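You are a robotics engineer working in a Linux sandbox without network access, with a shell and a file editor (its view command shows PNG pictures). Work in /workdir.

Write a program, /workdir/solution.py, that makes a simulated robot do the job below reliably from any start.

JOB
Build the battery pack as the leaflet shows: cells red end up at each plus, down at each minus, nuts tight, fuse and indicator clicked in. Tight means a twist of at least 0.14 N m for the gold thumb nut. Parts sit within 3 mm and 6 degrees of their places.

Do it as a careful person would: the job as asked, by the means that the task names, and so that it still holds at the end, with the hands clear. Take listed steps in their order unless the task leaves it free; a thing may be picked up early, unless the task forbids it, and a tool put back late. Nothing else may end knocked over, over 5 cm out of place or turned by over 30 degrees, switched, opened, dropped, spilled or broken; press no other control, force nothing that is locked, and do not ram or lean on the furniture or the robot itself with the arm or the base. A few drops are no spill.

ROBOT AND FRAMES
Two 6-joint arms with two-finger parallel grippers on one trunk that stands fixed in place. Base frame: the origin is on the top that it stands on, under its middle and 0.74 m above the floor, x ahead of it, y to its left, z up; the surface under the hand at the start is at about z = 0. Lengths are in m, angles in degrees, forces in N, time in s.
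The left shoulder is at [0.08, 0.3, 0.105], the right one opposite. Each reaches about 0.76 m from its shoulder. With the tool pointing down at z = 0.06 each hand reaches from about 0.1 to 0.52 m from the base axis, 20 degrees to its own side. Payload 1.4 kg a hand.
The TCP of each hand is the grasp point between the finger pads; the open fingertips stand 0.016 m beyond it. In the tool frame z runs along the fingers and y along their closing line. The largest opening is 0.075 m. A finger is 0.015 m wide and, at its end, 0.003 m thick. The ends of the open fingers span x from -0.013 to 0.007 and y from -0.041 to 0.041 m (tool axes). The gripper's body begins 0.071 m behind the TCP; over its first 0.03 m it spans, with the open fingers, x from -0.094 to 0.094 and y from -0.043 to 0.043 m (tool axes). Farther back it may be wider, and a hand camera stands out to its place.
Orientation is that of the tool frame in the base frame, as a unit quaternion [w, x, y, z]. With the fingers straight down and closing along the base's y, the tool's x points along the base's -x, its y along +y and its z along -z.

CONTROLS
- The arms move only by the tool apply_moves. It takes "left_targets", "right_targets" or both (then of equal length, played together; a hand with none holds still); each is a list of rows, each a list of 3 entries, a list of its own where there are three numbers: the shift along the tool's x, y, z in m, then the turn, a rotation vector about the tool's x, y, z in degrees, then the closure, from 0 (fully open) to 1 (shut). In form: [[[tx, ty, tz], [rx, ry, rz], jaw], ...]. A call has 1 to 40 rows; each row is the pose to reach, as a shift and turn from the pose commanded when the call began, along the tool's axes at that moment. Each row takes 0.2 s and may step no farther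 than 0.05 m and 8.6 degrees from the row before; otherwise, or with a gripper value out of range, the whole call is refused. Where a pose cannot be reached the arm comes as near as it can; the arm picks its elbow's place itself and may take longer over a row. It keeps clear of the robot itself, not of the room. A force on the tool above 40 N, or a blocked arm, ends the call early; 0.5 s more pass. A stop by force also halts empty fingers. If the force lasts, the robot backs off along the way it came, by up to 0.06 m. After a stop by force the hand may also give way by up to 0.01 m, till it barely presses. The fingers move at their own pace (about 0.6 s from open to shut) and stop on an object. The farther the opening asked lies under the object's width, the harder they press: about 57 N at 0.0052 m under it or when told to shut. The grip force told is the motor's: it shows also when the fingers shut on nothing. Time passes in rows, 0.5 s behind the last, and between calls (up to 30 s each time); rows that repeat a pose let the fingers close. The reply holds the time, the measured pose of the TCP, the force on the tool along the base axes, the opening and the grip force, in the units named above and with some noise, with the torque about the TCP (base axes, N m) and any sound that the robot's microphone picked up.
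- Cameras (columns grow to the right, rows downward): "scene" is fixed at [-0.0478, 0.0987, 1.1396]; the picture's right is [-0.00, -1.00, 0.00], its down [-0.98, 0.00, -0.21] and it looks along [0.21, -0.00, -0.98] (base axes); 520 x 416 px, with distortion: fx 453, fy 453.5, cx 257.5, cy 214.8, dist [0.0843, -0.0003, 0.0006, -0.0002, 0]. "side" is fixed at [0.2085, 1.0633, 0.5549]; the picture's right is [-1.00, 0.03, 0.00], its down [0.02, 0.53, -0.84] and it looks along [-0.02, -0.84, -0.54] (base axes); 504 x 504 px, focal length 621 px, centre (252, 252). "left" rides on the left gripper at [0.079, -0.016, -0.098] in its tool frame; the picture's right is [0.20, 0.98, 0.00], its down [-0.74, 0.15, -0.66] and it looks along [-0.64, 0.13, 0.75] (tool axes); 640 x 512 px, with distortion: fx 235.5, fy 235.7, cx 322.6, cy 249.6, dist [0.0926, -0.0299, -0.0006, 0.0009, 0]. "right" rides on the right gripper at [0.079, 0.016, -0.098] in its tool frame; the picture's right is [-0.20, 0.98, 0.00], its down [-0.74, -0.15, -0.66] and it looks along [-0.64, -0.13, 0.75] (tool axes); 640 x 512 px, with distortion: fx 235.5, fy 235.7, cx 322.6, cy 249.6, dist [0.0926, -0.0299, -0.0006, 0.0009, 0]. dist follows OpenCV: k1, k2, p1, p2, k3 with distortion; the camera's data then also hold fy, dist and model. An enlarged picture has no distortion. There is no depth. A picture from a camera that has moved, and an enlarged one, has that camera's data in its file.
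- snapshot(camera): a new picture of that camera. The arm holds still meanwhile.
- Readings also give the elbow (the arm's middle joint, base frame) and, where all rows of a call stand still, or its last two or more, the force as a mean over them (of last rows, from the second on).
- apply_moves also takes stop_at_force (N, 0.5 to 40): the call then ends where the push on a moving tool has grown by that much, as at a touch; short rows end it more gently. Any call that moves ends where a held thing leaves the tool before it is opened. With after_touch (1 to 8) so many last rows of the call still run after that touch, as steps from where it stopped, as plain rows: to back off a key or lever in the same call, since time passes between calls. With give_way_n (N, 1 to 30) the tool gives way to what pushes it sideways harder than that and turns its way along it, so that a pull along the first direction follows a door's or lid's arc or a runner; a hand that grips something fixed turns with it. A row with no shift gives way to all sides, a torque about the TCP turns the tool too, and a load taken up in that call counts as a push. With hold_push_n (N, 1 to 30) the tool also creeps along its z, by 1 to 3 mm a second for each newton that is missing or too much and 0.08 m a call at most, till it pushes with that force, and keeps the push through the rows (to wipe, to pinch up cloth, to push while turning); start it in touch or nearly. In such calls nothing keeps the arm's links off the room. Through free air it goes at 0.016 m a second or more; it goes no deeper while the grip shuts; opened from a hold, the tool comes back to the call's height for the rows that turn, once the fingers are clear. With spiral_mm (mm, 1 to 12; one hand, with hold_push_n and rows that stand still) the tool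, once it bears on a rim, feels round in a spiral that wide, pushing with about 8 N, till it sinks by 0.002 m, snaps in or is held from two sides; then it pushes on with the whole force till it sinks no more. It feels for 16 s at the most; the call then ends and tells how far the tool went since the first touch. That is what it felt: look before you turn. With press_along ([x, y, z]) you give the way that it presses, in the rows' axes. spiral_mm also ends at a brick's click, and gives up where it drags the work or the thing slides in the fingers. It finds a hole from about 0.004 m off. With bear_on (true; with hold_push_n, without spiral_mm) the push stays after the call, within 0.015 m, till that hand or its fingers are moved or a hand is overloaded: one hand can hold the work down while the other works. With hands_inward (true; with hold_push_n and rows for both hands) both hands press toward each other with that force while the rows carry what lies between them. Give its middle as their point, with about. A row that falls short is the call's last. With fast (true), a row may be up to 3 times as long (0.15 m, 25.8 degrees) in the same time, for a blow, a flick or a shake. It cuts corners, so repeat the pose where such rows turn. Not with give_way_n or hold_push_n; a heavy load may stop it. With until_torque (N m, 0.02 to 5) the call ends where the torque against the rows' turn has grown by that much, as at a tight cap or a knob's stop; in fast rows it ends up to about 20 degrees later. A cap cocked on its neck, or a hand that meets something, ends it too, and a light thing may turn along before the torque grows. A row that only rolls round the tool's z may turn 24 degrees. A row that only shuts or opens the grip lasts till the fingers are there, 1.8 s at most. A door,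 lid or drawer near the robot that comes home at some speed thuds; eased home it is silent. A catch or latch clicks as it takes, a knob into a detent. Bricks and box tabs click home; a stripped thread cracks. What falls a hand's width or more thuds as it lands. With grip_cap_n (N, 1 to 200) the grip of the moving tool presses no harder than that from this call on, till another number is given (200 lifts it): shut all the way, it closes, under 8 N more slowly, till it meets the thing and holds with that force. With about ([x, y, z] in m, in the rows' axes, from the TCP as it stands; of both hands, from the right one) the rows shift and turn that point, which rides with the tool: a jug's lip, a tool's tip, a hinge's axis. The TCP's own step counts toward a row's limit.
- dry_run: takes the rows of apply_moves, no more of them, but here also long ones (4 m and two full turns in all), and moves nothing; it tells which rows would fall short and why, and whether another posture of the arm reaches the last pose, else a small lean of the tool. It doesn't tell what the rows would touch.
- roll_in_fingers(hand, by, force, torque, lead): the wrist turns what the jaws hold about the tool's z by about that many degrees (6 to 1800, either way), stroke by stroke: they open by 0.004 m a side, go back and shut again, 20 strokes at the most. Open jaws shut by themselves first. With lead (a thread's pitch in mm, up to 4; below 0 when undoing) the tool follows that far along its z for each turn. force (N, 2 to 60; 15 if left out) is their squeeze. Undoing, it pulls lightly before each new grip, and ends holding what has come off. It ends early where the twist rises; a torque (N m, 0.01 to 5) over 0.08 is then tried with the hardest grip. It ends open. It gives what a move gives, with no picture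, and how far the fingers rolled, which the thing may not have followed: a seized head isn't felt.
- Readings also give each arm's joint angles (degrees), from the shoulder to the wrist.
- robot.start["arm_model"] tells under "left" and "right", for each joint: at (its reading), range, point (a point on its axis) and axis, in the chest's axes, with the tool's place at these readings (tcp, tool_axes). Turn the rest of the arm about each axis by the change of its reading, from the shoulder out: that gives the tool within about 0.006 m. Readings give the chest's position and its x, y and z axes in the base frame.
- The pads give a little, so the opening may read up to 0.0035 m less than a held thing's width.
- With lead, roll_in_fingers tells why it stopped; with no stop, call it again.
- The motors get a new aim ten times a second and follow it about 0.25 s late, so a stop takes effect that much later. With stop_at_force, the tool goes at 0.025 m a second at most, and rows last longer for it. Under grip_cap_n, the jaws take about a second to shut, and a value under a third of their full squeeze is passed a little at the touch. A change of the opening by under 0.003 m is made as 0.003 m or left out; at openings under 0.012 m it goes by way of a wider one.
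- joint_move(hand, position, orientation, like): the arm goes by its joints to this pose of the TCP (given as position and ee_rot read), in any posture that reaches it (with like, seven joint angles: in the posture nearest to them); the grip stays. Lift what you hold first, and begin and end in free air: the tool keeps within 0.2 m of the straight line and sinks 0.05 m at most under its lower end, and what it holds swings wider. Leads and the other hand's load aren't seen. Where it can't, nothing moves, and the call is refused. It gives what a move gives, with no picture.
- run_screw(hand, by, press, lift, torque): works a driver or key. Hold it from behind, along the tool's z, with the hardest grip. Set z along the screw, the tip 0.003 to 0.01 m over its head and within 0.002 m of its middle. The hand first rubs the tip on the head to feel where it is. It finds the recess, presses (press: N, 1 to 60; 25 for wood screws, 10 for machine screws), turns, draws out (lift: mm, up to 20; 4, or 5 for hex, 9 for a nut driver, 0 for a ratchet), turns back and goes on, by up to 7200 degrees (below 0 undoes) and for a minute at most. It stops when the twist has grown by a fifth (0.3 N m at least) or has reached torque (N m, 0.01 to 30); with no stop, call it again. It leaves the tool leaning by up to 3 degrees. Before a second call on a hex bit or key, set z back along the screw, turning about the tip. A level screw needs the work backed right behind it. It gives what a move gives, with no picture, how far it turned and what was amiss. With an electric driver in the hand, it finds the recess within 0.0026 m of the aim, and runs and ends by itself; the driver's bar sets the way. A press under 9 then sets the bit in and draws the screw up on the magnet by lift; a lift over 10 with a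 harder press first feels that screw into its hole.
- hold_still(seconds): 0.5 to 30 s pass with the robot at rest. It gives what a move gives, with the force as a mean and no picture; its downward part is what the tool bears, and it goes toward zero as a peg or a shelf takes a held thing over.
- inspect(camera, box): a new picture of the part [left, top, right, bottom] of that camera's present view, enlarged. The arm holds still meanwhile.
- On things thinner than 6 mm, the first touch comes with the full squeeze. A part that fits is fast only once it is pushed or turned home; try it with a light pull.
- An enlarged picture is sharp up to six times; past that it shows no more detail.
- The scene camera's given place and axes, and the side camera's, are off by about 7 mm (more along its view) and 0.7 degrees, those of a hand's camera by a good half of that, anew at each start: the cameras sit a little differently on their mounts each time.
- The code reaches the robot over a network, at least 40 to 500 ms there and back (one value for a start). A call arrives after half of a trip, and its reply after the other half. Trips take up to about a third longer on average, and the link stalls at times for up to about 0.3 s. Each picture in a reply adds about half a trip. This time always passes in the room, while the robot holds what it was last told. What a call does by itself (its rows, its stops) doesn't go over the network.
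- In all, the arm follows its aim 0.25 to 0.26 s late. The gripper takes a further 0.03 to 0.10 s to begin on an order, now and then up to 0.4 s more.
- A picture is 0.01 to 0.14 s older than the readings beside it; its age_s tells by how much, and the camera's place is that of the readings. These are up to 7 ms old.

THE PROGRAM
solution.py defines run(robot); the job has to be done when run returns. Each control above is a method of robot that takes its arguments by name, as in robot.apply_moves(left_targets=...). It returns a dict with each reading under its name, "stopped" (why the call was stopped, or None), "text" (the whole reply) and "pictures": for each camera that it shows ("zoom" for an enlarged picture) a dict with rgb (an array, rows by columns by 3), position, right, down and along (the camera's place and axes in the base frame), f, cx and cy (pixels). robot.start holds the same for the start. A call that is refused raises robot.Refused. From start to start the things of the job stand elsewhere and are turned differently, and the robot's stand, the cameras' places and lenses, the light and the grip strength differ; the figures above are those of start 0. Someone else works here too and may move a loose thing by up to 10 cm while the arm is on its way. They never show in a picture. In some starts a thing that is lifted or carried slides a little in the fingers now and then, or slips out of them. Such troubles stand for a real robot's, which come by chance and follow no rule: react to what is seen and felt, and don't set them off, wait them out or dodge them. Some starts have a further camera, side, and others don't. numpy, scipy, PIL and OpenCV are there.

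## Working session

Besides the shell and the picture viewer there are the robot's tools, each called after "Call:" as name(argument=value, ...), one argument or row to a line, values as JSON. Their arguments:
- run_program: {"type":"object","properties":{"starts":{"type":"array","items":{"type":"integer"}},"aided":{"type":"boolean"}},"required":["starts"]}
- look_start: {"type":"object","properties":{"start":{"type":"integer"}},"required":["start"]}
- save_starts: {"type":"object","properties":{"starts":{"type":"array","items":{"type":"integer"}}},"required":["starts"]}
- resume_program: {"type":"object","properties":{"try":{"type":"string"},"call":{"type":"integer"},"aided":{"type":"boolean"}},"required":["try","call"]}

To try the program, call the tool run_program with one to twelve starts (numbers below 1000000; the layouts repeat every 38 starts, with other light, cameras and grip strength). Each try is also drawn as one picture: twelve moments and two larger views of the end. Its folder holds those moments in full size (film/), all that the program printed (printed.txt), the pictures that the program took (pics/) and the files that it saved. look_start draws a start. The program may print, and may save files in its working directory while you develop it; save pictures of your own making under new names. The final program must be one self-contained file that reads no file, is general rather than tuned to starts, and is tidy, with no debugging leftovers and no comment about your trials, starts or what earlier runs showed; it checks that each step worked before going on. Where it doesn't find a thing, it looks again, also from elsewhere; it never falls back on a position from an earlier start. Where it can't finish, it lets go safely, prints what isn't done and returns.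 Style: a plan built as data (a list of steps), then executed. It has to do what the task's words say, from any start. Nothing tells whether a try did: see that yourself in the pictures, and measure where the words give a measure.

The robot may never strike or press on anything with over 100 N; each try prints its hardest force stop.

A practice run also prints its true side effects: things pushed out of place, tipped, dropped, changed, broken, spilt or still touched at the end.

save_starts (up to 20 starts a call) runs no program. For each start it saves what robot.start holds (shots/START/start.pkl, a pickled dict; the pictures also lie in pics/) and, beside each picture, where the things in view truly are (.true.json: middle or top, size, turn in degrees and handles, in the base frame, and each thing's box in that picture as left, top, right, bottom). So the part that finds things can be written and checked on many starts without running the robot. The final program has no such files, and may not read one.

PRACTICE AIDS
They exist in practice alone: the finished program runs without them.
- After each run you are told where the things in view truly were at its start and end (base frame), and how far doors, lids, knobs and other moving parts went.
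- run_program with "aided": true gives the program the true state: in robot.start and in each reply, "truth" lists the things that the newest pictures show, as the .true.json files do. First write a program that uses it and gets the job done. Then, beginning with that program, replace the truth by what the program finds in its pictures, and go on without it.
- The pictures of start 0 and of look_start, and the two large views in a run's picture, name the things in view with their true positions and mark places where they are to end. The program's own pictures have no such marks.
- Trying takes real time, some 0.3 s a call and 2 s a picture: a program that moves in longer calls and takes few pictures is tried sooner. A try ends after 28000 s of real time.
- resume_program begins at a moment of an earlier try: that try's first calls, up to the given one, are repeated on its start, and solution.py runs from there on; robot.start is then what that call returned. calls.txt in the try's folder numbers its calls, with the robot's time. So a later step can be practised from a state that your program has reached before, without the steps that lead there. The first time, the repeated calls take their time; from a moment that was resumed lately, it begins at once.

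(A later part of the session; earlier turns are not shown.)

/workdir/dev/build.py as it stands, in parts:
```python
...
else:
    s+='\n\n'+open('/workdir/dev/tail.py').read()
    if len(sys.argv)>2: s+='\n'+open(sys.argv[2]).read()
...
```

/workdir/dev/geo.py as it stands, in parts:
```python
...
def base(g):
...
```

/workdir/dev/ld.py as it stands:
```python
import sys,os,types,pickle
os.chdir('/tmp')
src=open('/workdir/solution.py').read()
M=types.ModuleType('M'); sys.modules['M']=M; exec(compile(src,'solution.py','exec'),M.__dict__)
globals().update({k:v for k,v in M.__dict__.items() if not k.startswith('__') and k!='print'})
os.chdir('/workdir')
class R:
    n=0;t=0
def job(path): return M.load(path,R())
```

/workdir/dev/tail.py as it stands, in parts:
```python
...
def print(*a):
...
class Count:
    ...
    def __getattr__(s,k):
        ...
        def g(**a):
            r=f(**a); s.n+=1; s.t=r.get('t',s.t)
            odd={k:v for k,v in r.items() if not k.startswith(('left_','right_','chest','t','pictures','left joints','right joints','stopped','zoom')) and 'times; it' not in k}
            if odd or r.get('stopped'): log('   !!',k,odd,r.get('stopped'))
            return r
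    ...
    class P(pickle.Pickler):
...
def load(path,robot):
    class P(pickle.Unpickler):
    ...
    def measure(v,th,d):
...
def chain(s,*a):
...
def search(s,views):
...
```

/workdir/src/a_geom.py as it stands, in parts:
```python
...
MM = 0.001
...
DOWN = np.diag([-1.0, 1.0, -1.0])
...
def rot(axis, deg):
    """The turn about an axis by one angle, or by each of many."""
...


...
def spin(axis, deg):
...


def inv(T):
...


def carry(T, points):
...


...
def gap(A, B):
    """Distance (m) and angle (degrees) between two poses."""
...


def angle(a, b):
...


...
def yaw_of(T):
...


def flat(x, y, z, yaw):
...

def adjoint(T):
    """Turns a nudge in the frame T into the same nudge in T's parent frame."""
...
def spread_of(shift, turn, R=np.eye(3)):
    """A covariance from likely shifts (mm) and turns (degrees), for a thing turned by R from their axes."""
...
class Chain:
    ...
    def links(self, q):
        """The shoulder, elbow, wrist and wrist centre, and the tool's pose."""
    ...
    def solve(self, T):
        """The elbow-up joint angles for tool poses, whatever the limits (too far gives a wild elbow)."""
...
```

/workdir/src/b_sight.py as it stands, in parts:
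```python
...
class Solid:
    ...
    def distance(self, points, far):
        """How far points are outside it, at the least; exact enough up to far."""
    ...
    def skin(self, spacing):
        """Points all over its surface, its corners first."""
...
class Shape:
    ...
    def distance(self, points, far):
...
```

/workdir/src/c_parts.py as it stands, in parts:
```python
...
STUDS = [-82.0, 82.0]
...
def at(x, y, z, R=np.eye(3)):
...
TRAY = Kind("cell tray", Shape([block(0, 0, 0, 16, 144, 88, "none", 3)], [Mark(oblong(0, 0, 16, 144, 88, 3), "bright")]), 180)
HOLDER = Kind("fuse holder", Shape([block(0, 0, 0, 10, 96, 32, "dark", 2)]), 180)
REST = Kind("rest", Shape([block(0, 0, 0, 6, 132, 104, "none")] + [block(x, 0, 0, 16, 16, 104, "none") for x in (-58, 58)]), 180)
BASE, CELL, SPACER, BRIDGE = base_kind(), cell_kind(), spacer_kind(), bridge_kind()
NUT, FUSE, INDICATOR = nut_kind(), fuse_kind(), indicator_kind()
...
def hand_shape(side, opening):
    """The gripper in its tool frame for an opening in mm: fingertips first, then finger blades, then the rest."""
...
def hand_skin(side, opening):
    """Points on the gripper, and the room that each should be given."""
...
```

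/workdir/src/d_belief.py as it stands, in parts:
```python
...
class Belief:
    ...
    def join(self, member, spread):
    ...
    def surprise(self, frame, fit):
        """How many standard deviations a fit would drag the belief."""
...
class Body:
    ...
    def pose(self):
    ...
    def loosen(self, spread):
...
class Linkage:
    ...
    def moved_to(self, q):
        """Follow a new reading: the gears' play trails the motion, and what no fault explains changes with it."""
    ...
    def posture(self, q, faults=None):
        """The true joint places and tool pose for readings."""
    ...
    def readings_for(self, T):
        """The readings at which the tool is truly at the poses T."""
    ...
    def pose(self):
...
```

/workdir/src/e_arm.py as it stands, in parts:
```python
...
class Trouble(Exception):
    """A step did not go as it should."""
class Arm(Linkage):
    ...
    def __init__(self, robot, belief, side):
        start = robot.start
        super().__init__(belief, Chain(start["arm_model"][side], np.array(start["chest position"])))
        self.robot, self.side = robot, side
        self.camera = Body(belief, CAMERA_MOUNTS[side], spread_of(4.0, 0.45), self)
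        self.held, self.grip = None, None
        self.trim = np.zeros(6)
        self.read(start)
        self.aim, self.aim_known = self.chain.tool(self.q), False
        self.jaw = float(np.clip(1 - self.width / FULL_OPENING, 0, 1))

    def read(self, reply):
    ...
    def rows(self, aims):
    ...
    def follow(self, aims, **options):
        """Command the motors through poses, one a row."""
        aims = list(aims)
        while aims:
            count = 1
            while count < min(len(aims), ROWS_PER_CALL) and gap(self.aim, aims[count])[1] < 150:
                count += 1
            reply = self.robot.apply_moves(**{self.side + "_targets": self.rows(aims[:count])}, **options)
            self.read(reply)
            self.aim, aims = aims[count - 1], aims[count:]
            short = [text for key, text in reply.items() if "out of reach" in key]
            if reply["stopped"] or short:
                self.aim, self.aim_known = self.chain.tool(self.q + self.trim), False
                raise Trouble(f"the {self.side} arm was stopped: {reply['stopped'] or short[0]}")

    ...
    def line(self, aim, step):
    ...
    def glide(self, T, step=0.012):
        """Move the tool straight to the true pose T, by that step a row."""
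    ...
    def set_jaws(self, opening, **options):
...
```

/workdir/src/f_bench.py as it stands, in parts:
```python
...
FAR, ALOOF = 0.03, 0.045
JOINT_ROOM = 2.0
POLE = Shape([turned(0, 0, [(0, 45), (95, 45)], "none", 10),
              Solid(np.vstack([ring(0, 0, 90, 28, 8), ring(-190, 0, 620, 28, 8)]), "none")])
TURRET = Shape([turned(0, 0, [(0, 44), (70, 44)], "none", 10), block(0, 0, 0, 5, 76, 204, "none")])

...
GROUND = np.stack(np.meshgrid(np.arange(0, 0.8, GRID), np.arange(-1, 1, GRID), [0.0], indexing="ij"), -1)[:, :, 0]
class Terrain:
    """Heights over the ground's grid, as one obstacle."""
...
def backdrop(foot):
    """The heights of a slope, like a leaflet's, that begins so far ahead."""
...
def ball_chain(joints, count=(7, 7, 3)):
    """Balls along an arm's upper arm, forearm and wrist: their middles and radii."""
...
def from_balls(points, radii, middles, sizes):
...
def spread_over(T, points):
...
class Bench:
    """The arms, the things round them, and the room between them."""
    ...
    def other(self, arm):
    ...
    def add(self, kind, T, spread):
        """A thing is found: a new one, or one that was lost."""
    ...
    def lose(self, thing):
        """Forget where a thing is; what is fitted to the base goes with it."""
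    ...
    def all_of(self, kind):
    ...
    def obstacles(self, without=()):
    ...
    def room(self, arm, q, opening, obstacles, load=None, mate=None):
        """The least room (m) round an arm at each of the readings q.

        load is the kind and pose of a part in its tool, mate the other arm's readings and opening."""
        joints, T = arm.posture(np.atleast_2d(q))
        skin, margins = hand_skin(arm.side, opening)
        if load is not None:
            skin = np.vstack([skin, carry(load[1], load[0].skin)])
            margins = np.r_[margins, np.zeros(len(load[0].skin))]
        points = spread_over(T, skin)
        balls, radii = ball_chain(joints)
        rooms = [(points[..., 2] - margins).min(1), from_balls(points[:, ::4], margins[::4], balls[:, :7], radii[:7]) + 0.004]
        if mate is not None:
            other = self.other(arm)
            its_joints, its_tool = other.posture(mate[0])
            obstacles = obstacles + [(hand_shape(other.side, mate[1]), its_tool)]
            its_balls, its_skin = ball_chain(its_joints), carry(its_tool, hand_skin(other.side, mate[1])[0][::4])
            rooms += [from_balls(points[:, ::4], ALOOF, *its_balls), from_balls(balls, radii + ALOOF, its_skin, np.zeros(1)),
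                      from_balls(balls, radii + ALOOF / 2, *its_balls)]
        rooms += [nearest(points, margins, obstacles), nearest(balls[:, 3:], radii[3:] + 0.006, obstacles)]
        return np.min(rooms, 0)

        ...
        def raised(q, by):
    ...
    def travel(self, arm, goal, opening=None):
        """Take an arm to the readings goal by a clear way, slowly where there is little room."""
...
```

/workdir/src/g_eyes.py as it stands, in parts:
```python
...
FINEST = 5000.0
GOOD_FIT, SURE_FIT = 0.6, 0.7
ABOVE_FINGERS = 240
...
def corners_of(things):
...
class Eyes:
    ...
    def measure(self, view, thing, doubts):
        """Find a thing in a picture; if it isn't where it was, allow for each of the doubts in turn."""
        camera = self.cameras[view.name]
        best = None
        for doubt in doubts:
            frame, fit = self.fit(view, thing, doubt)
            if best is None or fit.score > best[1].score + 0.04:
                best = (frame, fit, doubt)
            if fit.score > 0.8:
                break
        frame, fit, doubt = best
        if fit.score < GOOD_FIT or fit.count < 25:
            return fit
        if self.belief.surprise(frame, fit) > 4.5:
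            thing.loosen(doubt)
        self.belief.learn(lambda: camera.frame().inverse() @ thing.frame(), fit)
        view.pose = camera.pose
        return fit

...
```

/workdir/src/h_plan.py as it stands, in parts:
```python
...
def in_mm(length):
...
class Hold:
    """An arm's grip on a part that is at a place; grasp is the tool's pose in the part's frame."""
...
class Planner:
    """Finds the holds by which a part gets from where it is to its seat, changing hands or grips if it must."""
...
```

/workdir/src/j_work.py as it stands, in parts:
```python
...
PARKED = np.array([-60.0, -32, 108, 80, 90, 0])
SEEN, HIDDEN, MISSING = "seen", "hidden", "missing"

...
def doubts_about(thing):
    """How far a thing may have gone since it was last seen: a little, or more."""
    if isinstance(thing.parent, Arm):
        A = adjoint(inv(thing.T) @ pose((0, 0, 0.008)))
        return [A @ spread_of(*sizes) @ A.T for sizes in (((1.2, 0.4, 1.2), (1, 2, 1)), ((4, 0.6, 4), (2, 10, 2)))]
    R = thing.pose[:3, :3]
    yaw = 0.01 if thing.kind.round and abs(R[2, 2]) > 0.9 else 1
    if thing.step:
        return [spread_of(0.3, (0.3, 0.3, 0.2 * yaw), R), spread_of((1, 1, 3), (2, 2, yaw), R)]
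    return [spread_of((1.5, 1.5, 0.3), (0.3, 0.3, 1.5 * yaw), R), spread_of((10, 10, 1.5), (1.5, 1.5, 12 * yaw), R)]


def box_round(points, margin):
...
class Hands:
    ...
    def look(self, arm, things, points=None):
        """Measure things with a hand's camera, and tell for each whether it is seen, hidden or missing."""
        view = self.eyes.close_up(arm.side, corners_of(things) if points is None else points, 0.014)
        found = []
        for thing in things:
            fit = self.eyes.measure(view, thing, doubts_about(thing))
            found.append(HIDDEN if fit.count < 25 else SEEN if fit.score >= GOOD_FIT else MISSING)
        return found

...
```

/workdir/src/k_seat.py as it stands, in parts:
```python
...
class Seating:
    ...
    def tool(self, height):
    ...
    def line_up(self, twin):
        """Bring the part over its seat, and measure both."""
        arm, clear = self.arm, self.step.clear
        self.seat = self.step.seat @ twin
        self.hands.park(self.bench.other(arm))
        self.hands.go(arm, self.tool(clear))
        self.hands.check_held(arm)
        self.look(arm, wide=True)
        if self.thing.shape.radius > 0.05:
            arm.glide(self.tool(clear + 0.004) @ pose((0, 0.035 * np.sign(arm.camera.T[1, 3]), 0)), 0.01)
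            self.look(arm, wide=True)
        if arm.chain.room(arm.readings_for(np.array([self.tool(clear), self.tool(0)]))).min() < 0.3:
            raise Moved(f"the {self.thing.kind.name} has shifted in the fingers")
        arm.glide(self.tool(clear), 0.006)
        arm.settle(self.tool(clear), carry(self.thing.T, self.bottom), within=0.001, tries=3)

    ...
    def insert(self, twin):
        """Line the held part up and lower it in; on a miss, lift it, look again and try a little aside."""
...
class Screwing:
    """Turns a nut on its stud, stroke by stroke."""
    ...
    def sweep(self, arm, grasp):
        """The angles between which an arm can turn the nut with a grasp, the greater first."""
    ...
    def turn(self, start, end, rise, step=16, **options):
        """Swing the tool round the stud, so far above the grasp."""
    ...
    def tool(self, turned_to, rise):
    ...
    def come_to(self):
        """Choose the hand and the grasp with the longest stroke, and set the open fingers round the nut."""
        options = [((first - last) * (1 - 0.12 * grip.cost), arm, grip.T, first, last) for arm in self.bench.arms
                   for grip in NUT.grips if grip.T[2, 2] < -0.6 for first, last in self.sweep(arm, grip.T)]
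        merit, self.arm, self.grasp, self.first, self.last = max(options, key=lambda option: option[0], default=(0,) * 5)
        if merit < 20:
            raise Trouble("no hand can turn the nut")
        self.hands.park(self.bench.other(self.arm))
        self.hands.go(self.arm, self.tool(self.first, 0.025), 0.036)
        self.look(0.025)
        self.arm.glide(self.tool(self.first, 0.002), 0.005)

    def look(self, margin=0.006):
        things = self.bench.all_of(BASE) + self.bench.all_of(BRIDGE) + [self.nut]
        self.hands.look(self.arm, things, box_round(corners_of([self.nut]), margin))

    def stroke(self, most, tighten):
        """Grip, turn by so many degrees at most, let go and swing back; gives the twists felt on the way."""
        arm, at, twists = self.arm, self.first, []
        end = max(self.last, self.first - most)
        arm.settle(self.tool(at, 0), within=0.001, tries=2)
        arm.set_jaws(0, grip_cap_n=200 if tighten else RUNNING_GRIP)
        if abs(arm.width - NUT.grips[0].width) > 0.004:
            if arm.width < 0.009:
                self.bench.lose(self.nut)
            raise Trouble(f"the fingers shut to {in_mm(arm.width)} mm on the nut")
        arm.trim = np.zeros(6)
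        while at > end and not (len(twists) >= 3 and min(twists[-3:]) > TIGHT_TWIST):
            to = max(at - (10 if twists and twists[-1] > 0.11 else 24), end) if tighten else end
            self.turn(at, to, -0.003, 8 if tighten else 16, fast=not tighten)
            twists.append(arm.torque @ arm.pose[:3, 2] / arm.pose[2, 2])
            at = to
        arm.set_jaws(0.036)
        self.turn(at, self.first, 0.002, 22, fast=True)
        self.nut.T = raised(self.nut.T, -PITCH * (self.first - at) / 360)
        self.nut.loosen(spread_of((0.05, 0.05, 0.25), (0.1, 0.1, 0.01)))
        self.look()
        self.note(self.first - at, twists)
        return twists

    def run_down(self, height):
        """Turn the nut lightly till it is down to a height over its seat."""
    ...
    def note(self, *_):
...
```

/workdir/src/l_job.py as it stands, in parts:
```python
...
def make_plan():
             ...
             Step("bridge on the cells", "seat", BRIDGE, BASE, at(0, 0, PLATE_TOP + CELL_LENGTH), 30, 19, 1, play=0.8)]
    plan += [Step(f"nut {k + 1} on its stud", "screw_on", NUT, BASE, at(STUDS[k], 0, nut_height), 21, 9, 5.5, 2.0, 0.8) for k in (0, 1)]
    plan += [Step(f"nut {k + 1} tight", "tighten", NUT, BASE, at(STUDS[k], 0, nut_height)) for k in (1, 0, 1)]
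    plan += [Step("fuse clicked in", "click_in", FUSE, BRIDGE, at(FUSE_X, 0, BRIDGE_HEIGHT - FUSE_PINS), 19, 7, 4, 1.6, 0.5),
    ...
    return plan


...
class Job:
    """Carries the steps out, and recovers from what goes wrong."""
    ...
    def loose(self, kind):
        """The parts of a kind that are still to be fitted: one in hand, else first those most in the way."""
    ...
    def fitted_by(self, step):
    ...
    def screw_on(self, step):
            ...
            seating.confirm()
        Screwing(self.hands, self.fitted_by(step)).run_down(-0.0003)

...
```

```bash
cd /workdir; cat > /tmp/t.py <<'E'
import sys; sys.path.insert(0,'/workdir/dev')
from ld import *
import glob,re
j=job(glob.glob('runs/033_start1/s14_*')[0]); b=j.bench
rec=pickle.load(open('runs/034_start1/rec.pkl','rb'))
names='fT fP fU bT bP bU cT cP cU aT aP wT wP wU'.split()
for side,wide,Q,t,D in rec:
    m=re.search(r'short: row ([\d, ]+) \(row \d+: ([^;]*)',t)
    if not m: continue
    r=int(m[1].split(',')[0]); d=D[r-1]*1000
    if r==1 or d.min()<9: continue
    a=b.arms[side=='right']; J,T=a.chain.links(Q[r-1]); P=carry(T,hand_skin(side,int(wide*1000))[0])-a.chain.foot
    rr=np.hypot(*P[:,:2].T); k=rr.argmin(); S=J[0]-a.chain.foot; ks=np.linalg.norm(P-S,axis=1).argmin()
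    print(side[0],wide,names[d.argmin()],'%.0f'%d.min(),'q',Q[r-1].round(),'axis',(P[k]*1000).round(),'shoulder %.0f'%(np.linalg.norm(P[ks]-S)*1000),(carry(inv(T),P[ks]+a.chain.foot)*1000).round(),r)
E
python3 /tmp/t.py
```

```text
l 0.075 cU 11 q [ 79. -25. 150.  44. 120. -24.] axis [ 53. -17. 127.] shoulder 54 [  93.  -29. -118.] 29
l 0.075 bT 21 q [-21.  -8. 155.  47. 132. -75.] axis [57. 45. 15.] shoulder 76 [-47. -64. -85.] 25
l 0.075 bU 11 q [ 31. -36. 155.  55.  58.  65.] axis [ 32. -62. 100.] shoulder 53 [-35.  63. -85.] 20
l 0.075 wU 15 q [ 29. -51. 167.  37.  57.  95.] axis [ 57. -33. 143.] shoulder 59 [ -44.   32. -164.] 17
l 0.075 cU 10 q [ -5. -34. 160.  34. 132. -28.] axis [ 26.  53. 116.] shoulder 52 [  70.  -23. -128.] 33
l 0.03 bU 27 q [ 15.   5. 148.  67.  53.  45.] axis [ 67. -46.  46.] shoulder 69 [-23.  43. -85.] 27
l 0.03 cU 11 q [-35.  17. 133.  63. 137.  14.] axis [ 51.  52. 103.] shoulder 53 [ 93. -29. -92.] 28
l 0.03 fT 27 q [-27.   4. 144.  67. 121. -40.] axis [37. 80. 96.] shoulder 73 [  8. -43. -74.] 27
l 0.03 bU 28 q [ 40. -11. 140.  73.  52. -79.] axis [ 84. -25.  94.] shoulder 70 [  8. -43. -62.] 27
l 0.03 wP 11 q [ 98.   3. 130.  52. 138.  33.] axis [ -14. -125.   75.] shoulder 109 [  93.   -3. -118.] 37
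r 0.075 fT 26 q [-77. -37. 155.  43.  99.  74.] axis [ 40. -81.  85.] shoulder 74 [  8. -64. -90.] 22
r 0.075 bU 47 q [ 71.   9. 135.  70. 114. -68.] axis [57. 88. 76.] shoulder 90 [-64.  66. -62.] 8
r 0.075 fT 21 q [-12. -23. 164.  35. 139. -54.] axis [ 31. -69.  69.] shoulder 72 [ -27.   27. -164.] 13
r 0.075 cU 12 q [-58.   0. 138.  70. 127. -17.] axis [ -3. -69. 200.] shoulder 67 [  8.  66. -62.] 31
r 0.03 fT 26 q [ 64.  12. 133.  78.  88. -66.] axis [51. 50. 30.] shoulder 79 [  7.  34. -39.] 24
r 0.03 bU 20 q [-60. -31. 153.  51. 114. -39.] axis [-38. -59. 140.] shoulder 62 [  8.  43. -90.] 34
r 0.03 bU 25 q [-36. -10. 137.  80. 121.  98.] axis [ 67. -54. 109.] shoulder 67 [  8. -43. -62.] 24
r 0.03 wU 13 q [-65. -50. 166.  39. 128. -78.] axis [ 22. -60. 148.] shoulder 57 [ -44.   32. -152.] 25
```

```bash
cd /workdir; python3 - <<'E'
def sub(p,*pairs):
    s=open(p).read()
    for a,b in zip(pairs[::2],pairs[1::2]):
        assert s.count(a)==1,(p,a,s.count(a)); s=s.replace(a,b)
    open(p,'w').write(s)
open('dev/ed.py','w').write('''def sub(p,*pairs):
    p='/workdir/'+p; s=open(p).read()
    for a,b in zip(pairs[::2],pairs[1::2]):
        assert s.count(a)==1,(p,a,s.count(a)); s=s.replace(a,b)
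    open(p,'w').write(s)
''')
sub('src/g_eyes.py','''        """Find a thing in a picture; if it isn't where it was, allow for each of the doubts in turn."""
        camera = self.cameras[view.name]
        best = None
        for doubt in doubts:
            frame, fit = self.fit(view, thing, doubt)
            if best is None or fit.score > best[1].score + 0.04:
                best = (frame, fit, doubt)
            if fit.score > 0.8:
                break
        frame, fit, doubt = best
        if fit.score < GOOD_FIT or fit.count < 25:
            return fit
        if self.belief.surprise(frame, fit) > 4.5:
            thing.loosen(doubt)
''','''        """Find a thing in a picture; if it isn't where it was, allow in turn for the doubts about it and what it rides on."""
        camera = self.cameras[view.name]
        best = None
        for k, (body, doubt) in enumerate(doubts):
            A = adjoint(inv(thing.pose) @ body.pose)
            frame, fit = self.fit(view, thing, A @ doubt @ A.T)
            if best is None or fit.score > best[1].score + 0.04:
                best = (frame, fit, k)
            if fit.score > FINE_FIT:
                break
        frame, fit, k = best
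        if fit.score < GOOD_FIT or fit.count < 25:
            return fit
        for body, doubt in doubts if fit.score > FINE_FIT else doubts[:k + 1]:
            if self.belief.surprise(frame, fit) > 4.5:
                body.loosen(doubt)
''','GOOD_FIT, SURE_FIT = 0.6, 0.7','GOOD_FIT, SURE_FIT, FINE_FIT = 0.6, 0.7, 0.8')
sub('src/j_work.py','''            fit = self.eyes.measure(view, thing, doubts_about(thing))
''','''            bodies = [thing, thing.parent] if thing.step and thing.shape.radius > LARGE else [thing]
            fit = self.eyes.measure(view, thing, [(body, doubts_about(body)[k]) for k in (0, 1) for body in bodies])
''','spread_of((1, 1, 3), (2, 2, yaw), R)]','spread_of((0.7, 0.7, 3), (2, 2, 0.5 * yaw), R)]',
'''SEEN, HIDDEN''','''LARGE = 0.05
SEEN, HIDDEN''')
sub('src/k_seat.py','self.thing.shape.radius > 0.05','self.thing.shape.radius > LARGE',
'''        self.look(0.025)
        self.arm.glide(self.tool(self.first, 0.002), 0.005)

    def look(self, margin=0.006):
        things = self.bench.all_of(BASE) + self.bench.all_of(BRIDGE) + [self.nut]
        self.hands.look(self.arm, things, box_round(corners_of([self.nut]), margin))
''','''        if SEEN not in self.look(0.04)[1:]:
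            self.bench.lose(self.nut.parent)
            raise Trouble("the pack is not where it was")
        self.arm.glide(self.tool(self.first, 0.016), 0.005)
        self.look(0.01)
        self.arm.glide(self.tool(self.first, 0.002), 0.005)

    def look(self, margin):
        things = [self.nut.parent] + self.bench.all_of(BRIDGE) + [self.nut]
        return self.hands.look(self.arm, things, box_round(corners_of([self.nut]), margin))
''','''        self.look()
        self.note(self.first''','''        if tighten:
            A = adjoint(self.nut.T)
            self.nut.parent.loosen(A @ spread_of((1, 1, 0.01), (0.01, 0.01, 1.5)) @ A.T)
        self.look(0.02 if tighten else 0.006)
        self.note(self.first''')
sub('src/l_job.py','''BASE, at(STUDS[k], 0, nut_height), 21, 9, 5.5, 2.0, 0.8) for k in (0, 1)]''','''BASE, at(STUDS[k], 0, nut_height), 21, 9, 5.5, 2.0, 0.8) for k in (0, 1)]''',
'for k in (1, 0, 1)]','for k in (0, 1, 0)]',
'''        Screwing(self.hands, self.fitted_by(step)).run_down(-0.0003)''','''        both_on = all(nut.step for nut in self.bench.all_of(NUT))
        Screwing(self.hands, self.fitted_by(step)).run_down(-0.0006 if both_on else -0.0003)''')
sub('src/f_bench.py','[(0, 44), (70, 44)]','[(0, 62), (70, 62)]',
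'from_balls(points[:, ::4], margins[::4], balls[:, :7], radii[:7]) + 0.004]',
'''from_balls(points[:, ::2], margins[::2], balls[:, :7], UPPER_ARM_BERTH)]
        rooms += [(np.abs(np.atleast_2d(q) - barred).max(1) - 7) * MM for barred in arm.barred]''',
'JOINT_ROOM = 2.0\n','JOINT_ROOM = 2.0\nUPPER_ARM_BERTH = np.array([0.074] + [0.05] * 6)\n')
sub('src/e_arm.py','''        self.trim = np.zeros(6)
        self.read(start)''','''        self.trim = np.zeros(6)
        self.barred = []
        self.read(start)''','''            if reply["stopped"] or short:
''','''            if short:
                self.barred.append(self.q)
            if reply["stopped"] or short:
''')
sub('dev/tail.py',"and 'times; it' not in k}","and 'times; it' not in k and 'so far' not in k}")
E
cat > dev/off.py <<'E'
import sys,pickle,time,json,os
sys.path[:0]=['/workdir/src','/workdir/dev']
from l_job import *
np.set_printoptions(precision=2,suppress=True,linewidth=170)
KN={'pack base':BASE,'lithium cell':CELL,'spacer frame':SPACER,'contact bridge':BRIDGE,'gold thumb nut':NUT,'plug-in fuse':FUSE,'charge indicator':INDICATOR}
FX={'frame rest':REST,'cell block':TRAY,'fuse holder':HOLDER}
def truth_pose(t):
    k={**KN,**FX}[t['name']]; c=np.array(t['centre']); h=k.shape.corners[:,2].max()/2
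    return flat(*c,t['yaw'])@spin(X,t['tilt'])@pose((0,0,-h))
class Fake:
    def __init__(s,n): s.start=pickle.load(open(f'/workdir/shots/{n}/start.pkl','rb'))
def truth(n):
    seen={}
    for cam in('scene','side','left','right'):
        p=f'/workdir/shots/{n}/pics/000_{cam}.true.json'
        if os.path.exists(p):
            for t in json.load(open(p))['things']: seen[t['name'],tuple(t['centre'])]=t
    return list(seen.values())
def fill(b,things):
    H=np.zeros(GROUND.shape[:2]); base=[t for t in things if t['name']=='pack base'][0]
    for t in things:
        if t['name'] in KN or t['name'] in FX:
            k={**KN,**FX}[t['name']]; T=truth_pose(t); b.add(k,T,spread_of(1,.3)).examined=True
        elif t['name']!='leaflet':
            P=np.abs(carry(inv(flat(*t['centre'],t['yaw'])),GROUND.reshape(-1,3)))[:,:2]<np.array(t['size'][:2])/2+.005
            H=np.maximum(H,P.all(1).reshape(H.shape)*(t['centre'][2]+t['size'][2]/2))
    b.clutter=Terrain(np.maximum(H,backdrop(.5)*0+backdrop(.52))); b.bare=(H==0)&(np.linalg.norm(GROUND-base['centre'],axis=2)<.45)
def name(h):
    T=h.grip.T; return '%s%+d@%d'%(h.arm.side[0].upper(),round(math.degrees(math.atan2(-T[0,2]-T[1,2],-T[2,2]))),(T@[0,0,.012,1])[0 if h.grip.width==.03 else 2]*1000)
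if __name__=='__main__':
  only=[a for a in sys.argv[1:] if not a.isdigit()]
  for n in [int(a) for a in sys.argv[1:] if a.isdigit()]:
    j=Job(Fake(n)); b=j.bench; fill(b,truth(n)); out=[]
    for a in b.arms: a.moved_to(PARKED)
    for st in make_plan():
        if st.action=='tighten': continue
        try: things=j.loose(st.kind)
        except Trouble: out.append('no '+st.kind.name); continue
        if not b.all_of(st.on): out.append('no '+st.on.name); continue
        on=b.all_of(st.on)[0]; t0=time.time(); th=things[0]
        if not only or st.kind.name in only:
          for th in things:
            p=Planner(b,th)
            try:
                c=p.chain(on.pose@st.seat,st.clear); dt=time.time()-t0
                if only or p.total>9 or dt>12 or st.kind in(FUSE,INDICATOR): out.append('%s %s %.0f/%.0fs'%(st.kind.name[:3],name(c[0])+''.join(('~' if g.in_air else '_')+name(t) for g,t in zip(c[1:-1:2],c[2::2])),p.total,dt))
                break
            except Trouble as e: out.append('!!'+str(e)+' %.0fs'%(time.time()-t0))
        th.T=st.seat; th.parent=on; th.step=st
        if st.kind is NUT and (not only or 'nut' in only):
            s=Screwing(j.hands,th); o=[((f-l)*(1-.12*g.cost),f-l,a.side[0],angle(g.T[:3,2],-Z)) for a in b.arms for g in NUT.grips if g.T[2,2]<-.6 for f,l in s.sweep(a,g.T)]
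            out.append('sw %.0f%s%.0f'%max(o)[1:] if o else '!!no sweep')
    print(n,' | '.join(out),flush=True)
E
export OMP_NUM_THREADS=1; (timeout 570 python3 dev/off.py $(seq 0 2 37) > /tmp/a.txt 2>&1 & timeout 570 python3 dev/off.py $(seq 1 2 37) > /tmp/b.txt 2>&1; wait); cat /tmp/a.txt /tmp/b.txt | sort -n
```

```text
0 sw 246l0 | sw 234l0 | fus L+112@13_L-62@17 13/2s | !!no hand can take the indicator 0s
1 sw 240r0 | sw 240l0 | fus L+0@13 3/1s | !!no hand can take the indicator 0s
2 sw 234l0 | sw 144l20 | fus L+112@13~R-40@18 12/2s | ind L+15@13 2/1s
3 cel L+0@53_R+0@53~L+150@10 12/4s | bri L+30@0_L+0@0 12/53s | sw 240l0 | sw 240l0 | fus L-70@16 5/0s | ind L+0@13 1/0s
4 sw 234r0 | sw 240l0 | fus L-62@17 3/1s | ind L+15@13 2/0s
5 sw 240r0 | sw 144r20 | fus R-125@12~L-40@18 12/1s | ind R+30@14_L+15@13 8/0s
6 sw 210l10 | !!no hand can take the nut 3s | sw 240r0 | fus L+70@16 9/2s | ind R+60@14_R+0@13 9/1s
7 sw 240r0 | sw 180l10 | !!no hand can take the fuse 0s | ind L+15@13 2/1s
8 cel R+0@53_L+0@53~R+150@10 12/6s | cel R+0@53_L+0@53~R+150@10 12/6s | cel R+0@53_L+0@53~R+165@11 12/6s | sw 216r10 | sw 240r0 | fus L-80@15 4/1s | ind L+0@13_R+0@13 6/1s
9 sw 174l10 | sw 240l0 | fus L+100@14~R-40@18 11/3s | ind L+45@14 3/1s
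10 sw 246l0 | sw 192l10 | fus L+90@15~R-40@18 11/7s | ind L+30@14 5/0s
11 sw 210l10 | sw 234r0 | fus L-55@17 3/1s | ind R+0@13 1/0s
12 cel R+0@53~L+135@10 11/2s | cel R+0@53_L+0@53~R+165@11 12/5s | sw 234r0 | sw 240r0 | fus R-80@15 5/0s | ind R+0@13_R+0@13 6/1s
13 sw 150r20 | sw 240l0 | fus L-62@17 3/1s | ind R+45@14 3/1s
14 sw 240l0 | sw 198l10 | fus L-55@17 3/0s | ind L+30@14_L+0@13 7/1s
15 sw 198l10 | sw 234r0 | fus L-55@17 3/1s | ind L+15@13_L-15@13 8/1s
16 sw 234l0 | sw 246l0 | fus L-55@17 3/1s | ind R+60@14 4/0s
17 sw 240l0 | sw 204l10 | !!no hand can take the fuse 0s | ind L+45@14_L+0@13 8/1s
18 sw 162l10 | sw 240r0 | fus R-80@15 6/1s | ind L+0@13 1/1s
19 sw 240l0 | sw 240r0 | fus R-40@18 1/1s | ind L+45@14~R-45@14 13/4s
20 sw 180l10 | sw 240l0 | fus L+112@13~R-40@18 12/2s | ind L+30@14_L+0@13 7/1s
21 sw 210r10 | sw 240l0 | !!no hand can take the fuse 1s | ind L+15@13 2/1s
22 sw 240l0 | sw 240r0 | !!no hand can take the fuse 1s | ind R+15@13 2/1s
23 sw 168l10 | sw 240r0 | fus R-100@14~L-40@18 10/3s | ind R+0@13 2/1s
24 sw 240l0 | sw 168l10 | fus L+20@13 5/1s | ind L+45@14 6/1s
25 sw 240l0 | sw 240r0 | !!no hand can take the fuse 1s | ind R+45@14_L-15@13 9/1s
26 sw 240l0 | sw 240l0 | fus L+125@12~R+70@16~L-40@18 21/30s | ind L+0@13 1/0s
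27 sw 240r0 | sw 228l10 | fus R-112@13~L-40@18 11/5s | ind L+0@13 1/1s
28 sw 240l0 | sw 150l20 | !!no hand can take the fuse 0s | ind L+15@13 2/1s
29 sw 240r0 | sw 240l0 | fus L-55@17 3/1s | ind L+45@14 3/1s
30 cel L+0@53_R-30@54~L+150@10 13/17s | cel R-60@30~L+150@10 9/1s | bri L+45@73~R-180@25~L-15@0 18/5s | sw 210l10 | sw 126l30 | fus L-55@17 3/0s | ind L+15@13_L-15@13 8/0s
31 sw 240l0 | sw 234r0 | !!no hand can take the fuse 1s | ind R+30@14_R+0@13 7/1s
32 sw 246l0 | sw 240l0 | fus L+125@12~R-40@18 12/1s | ind L+60@14 10/1s
```

```bash
cd /workdir; cat > dev/why.py <<'E'
from off import *
def why(b,th,top=6):
    out=[]
    for a in b.arms:
        for g in th.kind.grips:
            best=None
            for tw in th.kind.twins:
                h=Hold(a,g,th.pose,tw,0); q=a.readings_for(np.array([raised(h.tool,z) for z in (0,.012,.026,.035)])); jr=a.chain.room(q).min()
                if jr<-6: continue
                r={'self/table':b.room(a,q,in_mm(h.opening),[]).min()}
                if r['self/table']<-.02: continue
                nm=['pole','clutter','turretL','turretR']+[t.kind.name for t in b.things]
                for n,o in zip(nm,b.obstacles()):
                    x=b.room(a,q,in_mm(h.opening),[o]).min()
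                    if x<r['self/table']-1e-6: r[n]=x
                k=min(r,key=r.get); J,T=a.posture(q); low=(spread_over(T,hand_skin(a.side,in_mm(h.opening))[0])[...,2]-hand_skin(a.side,in_mm(h.opening))[1]).min()
                sc=min(jr-2,r[k]*1000+1.2)
                if best is None or sc>best[0]: best=(sc,'%s joint %.0f(%d) %s %.1f (table %.1f)'%(name(h),jr,np.minimum(q-a.chain.limits[:,0],a.chain.limits[:,1]-q).min(0).argmin(),k,r[k]*1000,low*1000))
            if best: out.append(best)
    for s,t in sorted(out,reverse=True)[:top]: print('   ',t)
if __name__=='__main__':
  kind={k.name:k for k in KN.values()}[sys.argv[1]]
  for n in map(int,sys.argv[2:]):
    j=Job(Fake(n)); b=j.bench; fill(b,truth(n))
    for k in (CELL,SPACER,BRIDGE)+((NUT,) if kind is not NUT else ())+((FUSE,) if kind is INDICATOR else ()): b.things=[t for t in b.things if t.kind is not k]
    for th in b.all_of(kind):
        print(n,th.pose[:3,3]*1000,'yaw %.0f tilt %.0f'%(yaw_of(th.pose),angle(th.pose[:3,2],Z)),[(t.kind.name,(carry(inv(flat(*th.pose[:2,3],0,yaw_of(th.pose))),t.pose[:3,3])*1000).round()[:2]) for t in b.things if t is not th and gap(t.pose,th.pose)[0]<.12]); why(b,th,5)
E
export OMP_NUM_THREADS=1; python3 dev/why.py fuse 7 17 21 22 25 28 31; python3 dev/why.py indicator 0 1; python3 dev/why.py nut 6
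```

```text
7 [142.23 248.29   4.58] yaw 79 tilt 88 [('fuse holder', array([-11., -66.]))]
    L-55@17 joint 10(3) rest -2.3 (table 2.7)
    L-62@17 joint 13(3) self/table -7.0 (table 3.2)
    L-47@18 joint 7(3) rest -10.7 (table -3.6)
    L-40@18 joint 4(3) self/table -18.7 (table -18.7)
17 [143.29 385.19   4.58] yaw 40 tilt 88 [('fuse holder', array([ 79., -80.]))]
    L-47@18 joint 15(3) self/table -11.2 (table -3.6)
    L-55@17 joint 17(3) self/table -15.1 (table 2.7)
    L+125@12 joint 17(3) self/table -17.4 (table 1.7)
    L-62@17 joint 18(3) self/table -18.2 (table 3.2)
    L-40@18 joint 14(3) self/table -18.7 (table -18.7)
21 [158.   308.01   4.58] yaw -180 tilt 88 [('fuse holder', array([-97.,  33.]))]
    L-47@18 joint 13(3) self/table -15.9 (table -3.6)
    L-40@18 joint 12(3) self/table -18.7 (table -18.7)
22 [126.   219.39   4.58] yaw -30 tilt 88 [('indicator', array([62.,  2.])), ('fuse holder', array([41., 88.]))]
    R+47@17 joint 58(3) turretL -1.7 (table 0.2)
    R+40@17 joint 55(4) turretL -2.0 (table -0.3)
    R+62@16 joint 39(3) turretL -2.1 (table 1.4)
    R+55@17 joint 52(3) turretL -2.2 (table 0.8)
    R+70@16 joint 22(3) turretL -2.2 (table 2.2)
25 [147.53 304.31   4.58] yaw -74 tilt 88 [('fuse holder', array([58., 95.]))]
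    L+125@12 joint 11(3) self/table -18.3 (table 1.7)
28 [168.2  332.7    4.58] yaw -111 tilt 88 [('fuse holder', array([ 23., 102.]))]
    L+125@12 joint 11(3) self/table -11.4 (table 1.7)
31 [149.32 364.55   4.58] yaw -51 tilt 88 []
    L+125@12 joint 9(3) self/table -7.1 (table 1.7)
0 [165.54 256.38  -1.21] yaw 158 tilt 23 []
    R+60@14 joint 52(3) turretL -0.8 (table 5.5)
1 [240.72 217.79  -1.21] yaw -108 tilt 23 [('fuse holder', array([-113.,   -7.]))]
    L+30@14 joint 22(3) base 4.1 (table 7.3)
    L+45@14 joint 11(3) base 3.8 (table 7.0)
    L+15@13 joint 33(3) self/table -6.5 (table 6.2)
    L+60@14 joint 0(3) rest -6.7 (table 6.7)
6 [ 263.  -200.     0.5] yaw -103 tilt 0 []
    R+30@9 joint 26(3) self/table 3.8 (table 3.8)
    L+30@9 joint 10(3) self/table 3.8 (table 3.8)
    R+20@8 joint 24(3) self/table 3.6 (table 3.6)
    R+0@7 joint 29(3) self/table 3.6 (table 3.6)
    R+10@8 joint 21(3) self/table 3.6 (table 3.6)
6 [ 130.  -279.     0.5] yaw -98 tilt 0 []
    L-45@9 joint 42(3) turretR -3.2 (table 2.7)
    R+45@9 joint 8(3) self/table -10.1 (table -10.1)
    L+45@9 joint 7(5) self/table -10.1 (table -10.1)
    L-30@9 joint 28(2) turretR -19.0 (table 2.8)
    R+30@9 joint 12(3) self/table -19.9 (table 3.8)
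```

```bash
cd /workdir; cat > dev/selfe.py <<'E'
def run(robot):
    b=Bench(robot); L,R=b.arms; rng=np.random.default_rng(1); rec=[]
    for a in b.arms: b.travel(a,PARKED); a.set_jaws(0.045)
    for a,o in ((L,R),(R,L)):
        b.travel(a,np.array([10.,-10,110,70,90,0]))
        for target,count in ((o,70),(a,150)):
            k=0
            while k<count:
                az=np.radians(rng.uniform(-80,80)); u=np.array([np.cos(az),np.sin(az),0])
                Rt=rot(Z,rng.uniform(0,360))@rot(Y,rng.uniform(-60,40))@DOWN
                P=np.array([pose(target.chain.foot+u*r+[0,0,.002]-Rt[:,2]*.016,Rt) for r in np.arange(.2,.045,-.004)]); Q=a.chain.solve(P)
                ok=a.chain.room(Q)>2; n=len(ok) if ok.all() else ok.argmin()
                if n<25 or gap(a.aim,P[0])[1]>170 or (Rt[:,2]@u>0.2): continue
                r=robot.dry_run(**{a.side+'_targets':a.rows(P[:n])})
                if not rec: builtins.print({k:str(v)[:150] for k,v in r.items()})
                rec.append((a.side,target is a,Q[:n],r['text'],o.q)); k+=1
        b.travel(a,PARKED)
    pickle.dump(rec,open('rec.pkl','wb'))
E
python3 dev/build.py dev dev/selfe.py
```

```text
2754 lines
```

Call:
run_program(
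  starts=[6],
)

```text
start 6: the program ran to its end; ended at 132 s after 450 calls; force stops 0; side effects: none; picture: runs/035_start6/film.png
truly, at the start (base frame, m): pack base middle [0.33, -0.052, 0.046], turned -84.0 degrees; lithium cell middle [0.384, -0.262, 0.037], turned -82.0 degrees; lithium cell middle [0.391, -0.313, 0.037], turned -82.0 degrees; lithium cell middle [0.399, -0.365, 0.037], turned -82.0 degrees; lithium cell middle [0.437, -0.254, 0.037], turned -82.0 degrees; lithium cell middle [0.445, -0.305, 0.037], turned -82.0 degrees; lithium cell middle [0.296, -0.389, 0.033], turned -160.0 degrees; spacer frame middle [0.353, 0.261, 0.02], turned -122.0 degrees; contact bridge middle [0.413, 0.224, 0.021], turned -122.0 degrees; gold thumb nut middle [0.263, -0.2, 0.007], turned -103.0 degrees; gold thumb nut middle [0.13, -0.279, 0.007], turned -98.0 degrees; plug-in fuse middle [0.193, 0.186, 0.005], turned -175.0 degrees; charge indicator middle [0.132, 0.18, 0.008], turned 135.0 degrees; cell block middle [0.418, -0.309, 0.008], turned -82.0 degrees; frame rest middle [0.383, 0.242, 0.008], turned -122.0 degrees; fuse holder middle [0.255, 0.175, 0.005], turned -90.0 degrees
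truly, at the end (base frame, m): pack base middle [0.33, -0.052, 0.046], turned -84.0 degrees; lithium cell middle [0.384, -0.262, 0.037], turned -82.0 degrees; lithium cell middle [0.391, -0.313, 0.037], turned -82.0 degrees; lithium cell middle [0.399, -0.365, 0.037], turned -82.0 degrees; lithium cell middle [0.437, -0.254, 0.037], turned -82.0 degrees; lithium cell middle [0.445, -0.305, 0.037], turned -82.0 degrees; lithium cell middle [0.296, -0.389, 0.033], turned -160.0 degrees; spacer frame middle [0.353, 0.261, 0.02], turned -122.0 degrees; contact bridge middle [0.413, 0.224, 0.021], turned -122.0 degrees; gold thumb nut middle [0.263, -0.2, 0.007], turned -103.0 degrees; gold thumb nut middle [0.13, -0.279, 0.007], turned -98.0 degrees; plug-in fuse middle [0.193, 0.186, 0.005], turned -175.0 degrees; charge indicator middle [0.132, 0.18, 0.008], turned 135.0 degrees; blue plug middle [0.201, 0.629, 0.007], turned -90.0 degrees; fuse holder middle [0.255, 0.175, 0.005], turned -90.0 degrees; signal generator middle [0.325, 0.675, 0.048], turned -90.0 degrees
{'stopped': 'None', 'text': "left hand would fall short: row 17, 18, 19, 20, 21, 22, 23, 24, 25, 26 (row 17: the arm would meet the robot's body; short by 0.005 m and 0.0 degrees;", 'left hand would fall short': "row 17, 18, 19, 20, 21, 22, 23, 24, 25, 26 (row 17: the arm would meet the robot's body; short by 0.005 m and 0.0 degrees; no clear posture reaches th", 'pictures': '{}'}
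```

```bash
cd /workdir; cat > /tmp/t.py <<'E'
import sys; sys.path.insert(0,'/workdir/dev')
from off import *
import re
b=Bench(Fake(6)); rec=pickle.load(open('runs/035_start6/rec.pkl','rb'))
import matplotlib; matplotlib.use('Agg')
E
python3 /tmp/t.py 2>&1 | tail -1
cat > /tmp/t.py <<'E'
import sys; sys.path.insert(0,'/workdir/dev')
from off import *
import re
b=Bench(Fake(6)); rec=pickle.load(open('runs/035_start6/rec.pkl','rb'))
S=hand_shape
ims=[]
for own in (False,True):
  im=np.full((600,500,3),255,np.uint8); free=np.zeros((600,500),np.uint8); rr=[]; stops=[]
  for side,o,Q,t,oq in rec:
    if o!=own: continue
    a=b.arms[side=='right']; tg=a if own else b.other(a)
    m=re.search(r'short: row ([\d, ]+) \(row \d+: ([^;]*)',t)
    r=int(m[1].split(',')[0]) if m else len(Q)+1
    if m and 'meet' not in m[2] or r==1: continue
    sk=np.vstack([s.skin(.004) for s in S(side,45).solids])
    T=a.chain.tool(Q[r-2]); P=carry(T,sk)-tg.chain.foot
    uv=np.c_[np.hypot(*P[:,:2].T)*2500,599-P[:,2]*2500].astype(int); k=(uv[:,0]<500)&(uv[:,1]>=0)&(uv[:,1]<600)
    f=np.zeros_like(free); f[uv[k,1],uv[k,0]]=1; f=cv2.dilate(f,np.ones((5,5))); free+=f
    if m:
        rr.append(np.linalg.norm(carry(T,[0,0,.016])[:2]-tg.chain.foot[:2])*1000)
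        edge=np.array([[np.argmax(f[y]),y] for y in range(0,600,10) if f[y].any()]); cv2.polylines(im,[edge],False,(0,0,200),1)
  print(own,len(rr),np.sort(rr).round()[:40])
  for x in range(0,500,50): cv2.line(im,(x,0),(x,600),(200,200,200)); cv2.putText(im,str(x*2//5),(x,12),0,.4,(0,0,0))
  for y in range(0,600,50): cv2.line(im,(0,599-y),(500,599-y),(200,200,200)); cv2.putText(im,str(y*2//5),(0,597-y),0,.4,(0,0,0))
  ims.append(im)
cv2.imwrite('view/m.png',np.hstack(ims))
E
python3 /tmp/t.py
```

```text
ModuleNotFoundError: No module named 'matplotlib'
False 116 [ 64.  64.  64.  68.  72.  72.  72.  80.  80.  80.  80.  84.  84.  88.  88.  88.  88.  88.  92.  92.  92.  92. 100. 100. 100. 104. 104. 108. 108. 108. 108. 108. 108.
 108. 108. 108. 108. 112. 112. 112.]
True 284 [56. 56. 56. 56. 56. 64. 64. 68. 72. 76. 76. 80. 80. 84. 84. 84. 84. 84. 84. 84. 84. 84. 84. 84. 84. 88. 88. 88. 88. 88. 92. 92. 92. 92. 92. 92. 92. 92. 92. 92.]
```

View /workdir/view/m.png

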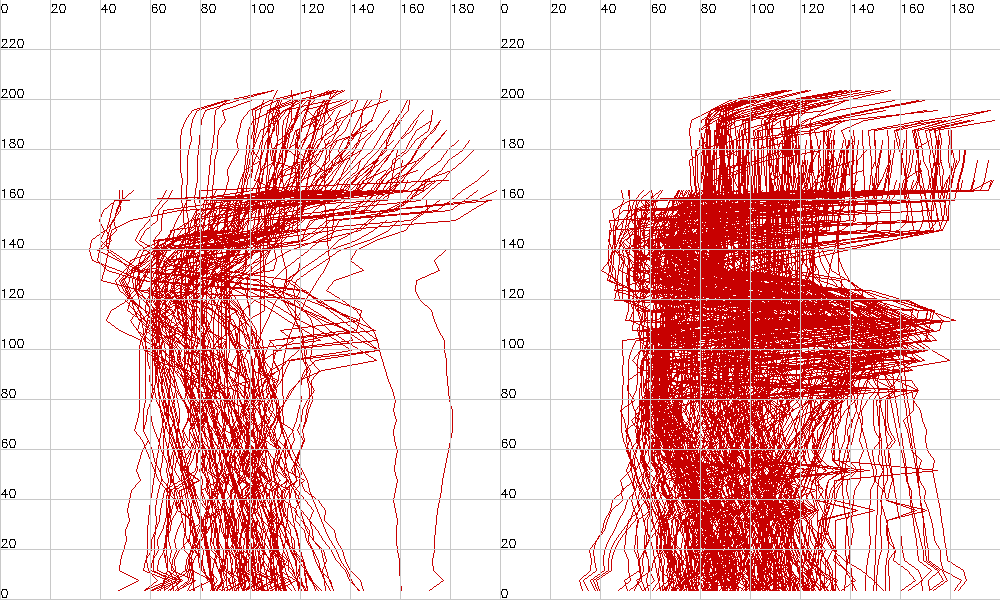

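```bash
cd /workdir; cat > dev/selff.py <<'E'
import sys; sys.path.insert(0,'/workdir/dev')
from off import *
import re
from scipy.optimize import least_squares
D=[]
def add(b,side,own,Q,t,oq,op):
    a=b.arms[side=='right']; tg=a if own else b.other(a)
    m=re.search(r'short: row ([\d, ]+) \(row \d+: ([^;]*)',t)
    if m and 'meet' not in m[2]: return
    r=int(m[1].split(',')[0]) if m else None
    if r==1: return
    q=(Q[r-1]+Q[r-2])/2 if r else Q[-1]
    J,T=a.chain.links(q); Jt=J if own else tg.chain.links(oq)[0]; sw=tg.chain.sense[0]*(q if own else oq)[0]
    if POLE.distance(carry(T,hand_skin(side,op)[0]),.2).min()<.03 or POLE.distance(ball_chain(J)[0],.2).min()<.07: return
    M=np.diag([1,-1 if side=='left' else 1,1,1.])
    D.append((M@inv(T),tg.chain.foot,Jt[0],Jt[1],rot(Z,sw)[:,1],op,own,bool(r),side,q,oq))
b=Bench(Fake(6))
for side,o,Q,t,oq in pickle.load(open('runs/035_start6/rec.pkl','rb')): add(b,side,o,Q,t,oq,45)
b1=Bench(Fake(1))
for side,w,Q,t,_ in pickle.load(open('runs/034_start1/rec.pkl','rb')): add(b1,side,True,Q,t,PARKED,int(w*1000))
Ti,F,S,E,A,OP,OWN,ST=[np.array([d[k] for d in D]) for k in range(8)]
def boxd(P,lo,hi):
    c=(lo+hi)/2; h=(hi-lo)/2; d=np.abs(P-c)-h
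    return np.linalg.norm(np.maximum(d,0),axis=-1)+np.minimum(d.max(-1),0)
def parts(x):
    x=x*MM; rt,ht,rs,ls,ru,ru2=x[:6]; s=np.linspace(0,1,12)[None,:,None]
    P=np.concatenate([F[:,None]+s*ht*Z,S[:,None]+(2*s-1)*ls*A[:,None],S[:,None]+s*(E-S)[:,None]*.8],1)
    r=np.r_[[rt]*12,[rs]*12,np.linspace(ru,ru2,12)]
    P=np.einsum('nij,nkj->nki',Ti[:,:3,:3],P)+Ti[:,None,:3,3]
    ds=[np.array([Shape_f(op).distance(P[k],.2) for k,op in enumerate(OP)])]
    for k in range(4):
        v=x[6+6*k:12+6*k]; lo=np.tile(v[0::2],(len(P),1,1)); hi=np.tile(v[1::2],(len(P),1,1))
        if k==0: lo[:,0,1]-=(OP-45)/2000; hi[:,0,1]+=(OP-45)/2000
        ds.append(boxd(P,lo,hi))
    return (np.array(ds)-r)*1000+(~OWN)[:,None]*-x[-1]*1000
import functools
@functools.lru_cache(None)
def Shape_f(op): return Shape(hand_shape('right',int(op)).solids[:6])
x0=np.array([44,60,42,10,42,42, -96,8,-48,48,-90,-62, -76,-12,-32,32,-170,-90, 67,93,3,29,-118,-92, -14,70,-7,23,-128,-106, 0.])
def res(x):
    d=parts(x).min((0,2)); return np.r_[np.where(ST,d,np.minimum(d,0)),(x-x0)*.05]
print(len(D),np.percentile(res(x0)[:len(D)][ST],[1,5,25,50,75,95,99]))
r=least_squares(res,x0,loss='soft_l1',f_scale=2,diff_step=None,x_scale=5,max_nfev=18)
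print(r.x[:6],r.x[6:-1].reshape(4,6).round(),r.x[-1]); print(np.percentile(r.fun[:len(D)][ST],[1,5,25,50,75,95,99]))
p=parts(r.x); k=p.reshape(5,len(D),3,12).min(3).transpose(1,0,2).reshape(len(D),-1).argmin(1); print(np.bincount(k[ST],minlength=15).reshape(5,3))
E
export OMP_NUM_THREADS=1; time timeout 550 python3 dev/selff.py
```

```text
526 [-14.43  -8.89  -1.94   3.19  19.    39.6   48.87]
[42.59 69.66 45.08  1.55 45.81 40.17] [[-401.  148. -160.  181.  -61. -145.]
 [ -76.  -12.  -37.   26. -199.  -90.]
 [  72.   96.    8.   33. -116. -116.]
 [ -14.   69.   -2.   16. -112. -106.]] 2.993219252880123
[-9.35 -4.66 -1.67 -0.11  1.79  3.99  5.55]
[[  9  14  38]
 [ 18   3 306]
 [  0   1   3]
 [  0   8  89]
 [  0   7  10]]
real	0m35.873s
user	0m35.745s
sys	0m0.096s
```

```bash
cd /workdir; python3 - <<'E'
s=open('dev/selff.py').read()
s=s.replace("r=least_squares(res,x0,","w=np.r_[15,40,20,30,15,15,[30,60,30,30,25,20],[20,20,15,15,20,10],[20]*12,20]; lo=x0-w; hi=x0+w; lo[3]=0; lo[22],hi[23]=-140,-70; hi[22],lo[23]=-110,-100; hi[28],lo[29]=-120,-114; hi[10],lo[11]=-80,-75\nr=least_squares(res,x0,bounds=(lo,hi),").replace('max_nfev=18','max_nfev=40')
open('dev/selff.py','w').write(s)
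E
export OMP_NUM_THREADS=1; time timeout 550 python3 dev/selff.py
```

```text
526 [-14.43  -8.89  -1.94   3.19  19.    39.6   48.87]
[29.67 51.42 40.06  8.66 49.24 54.4 ] [[ -85.   -4.  -49.   55.  -80.  -75.]
 [ -95.  -31.  -35.   47. -190.  -99.]
 [  71.   87.   10.   29. -122. -100.]
 [ -14.   65.   -2.   17. -125. -114.]] 15.539557106723137
[-19.24 -13.29  -4.63   0.26   6.67  25.61  37.05]
[[  2   0 120]
 [  0   0 138]
 [  0   0  40]
 [  0   0 186]
 [  0   0  20]]
real	1m15.023s
user	1m14.924s
sys	0m0.084s
```

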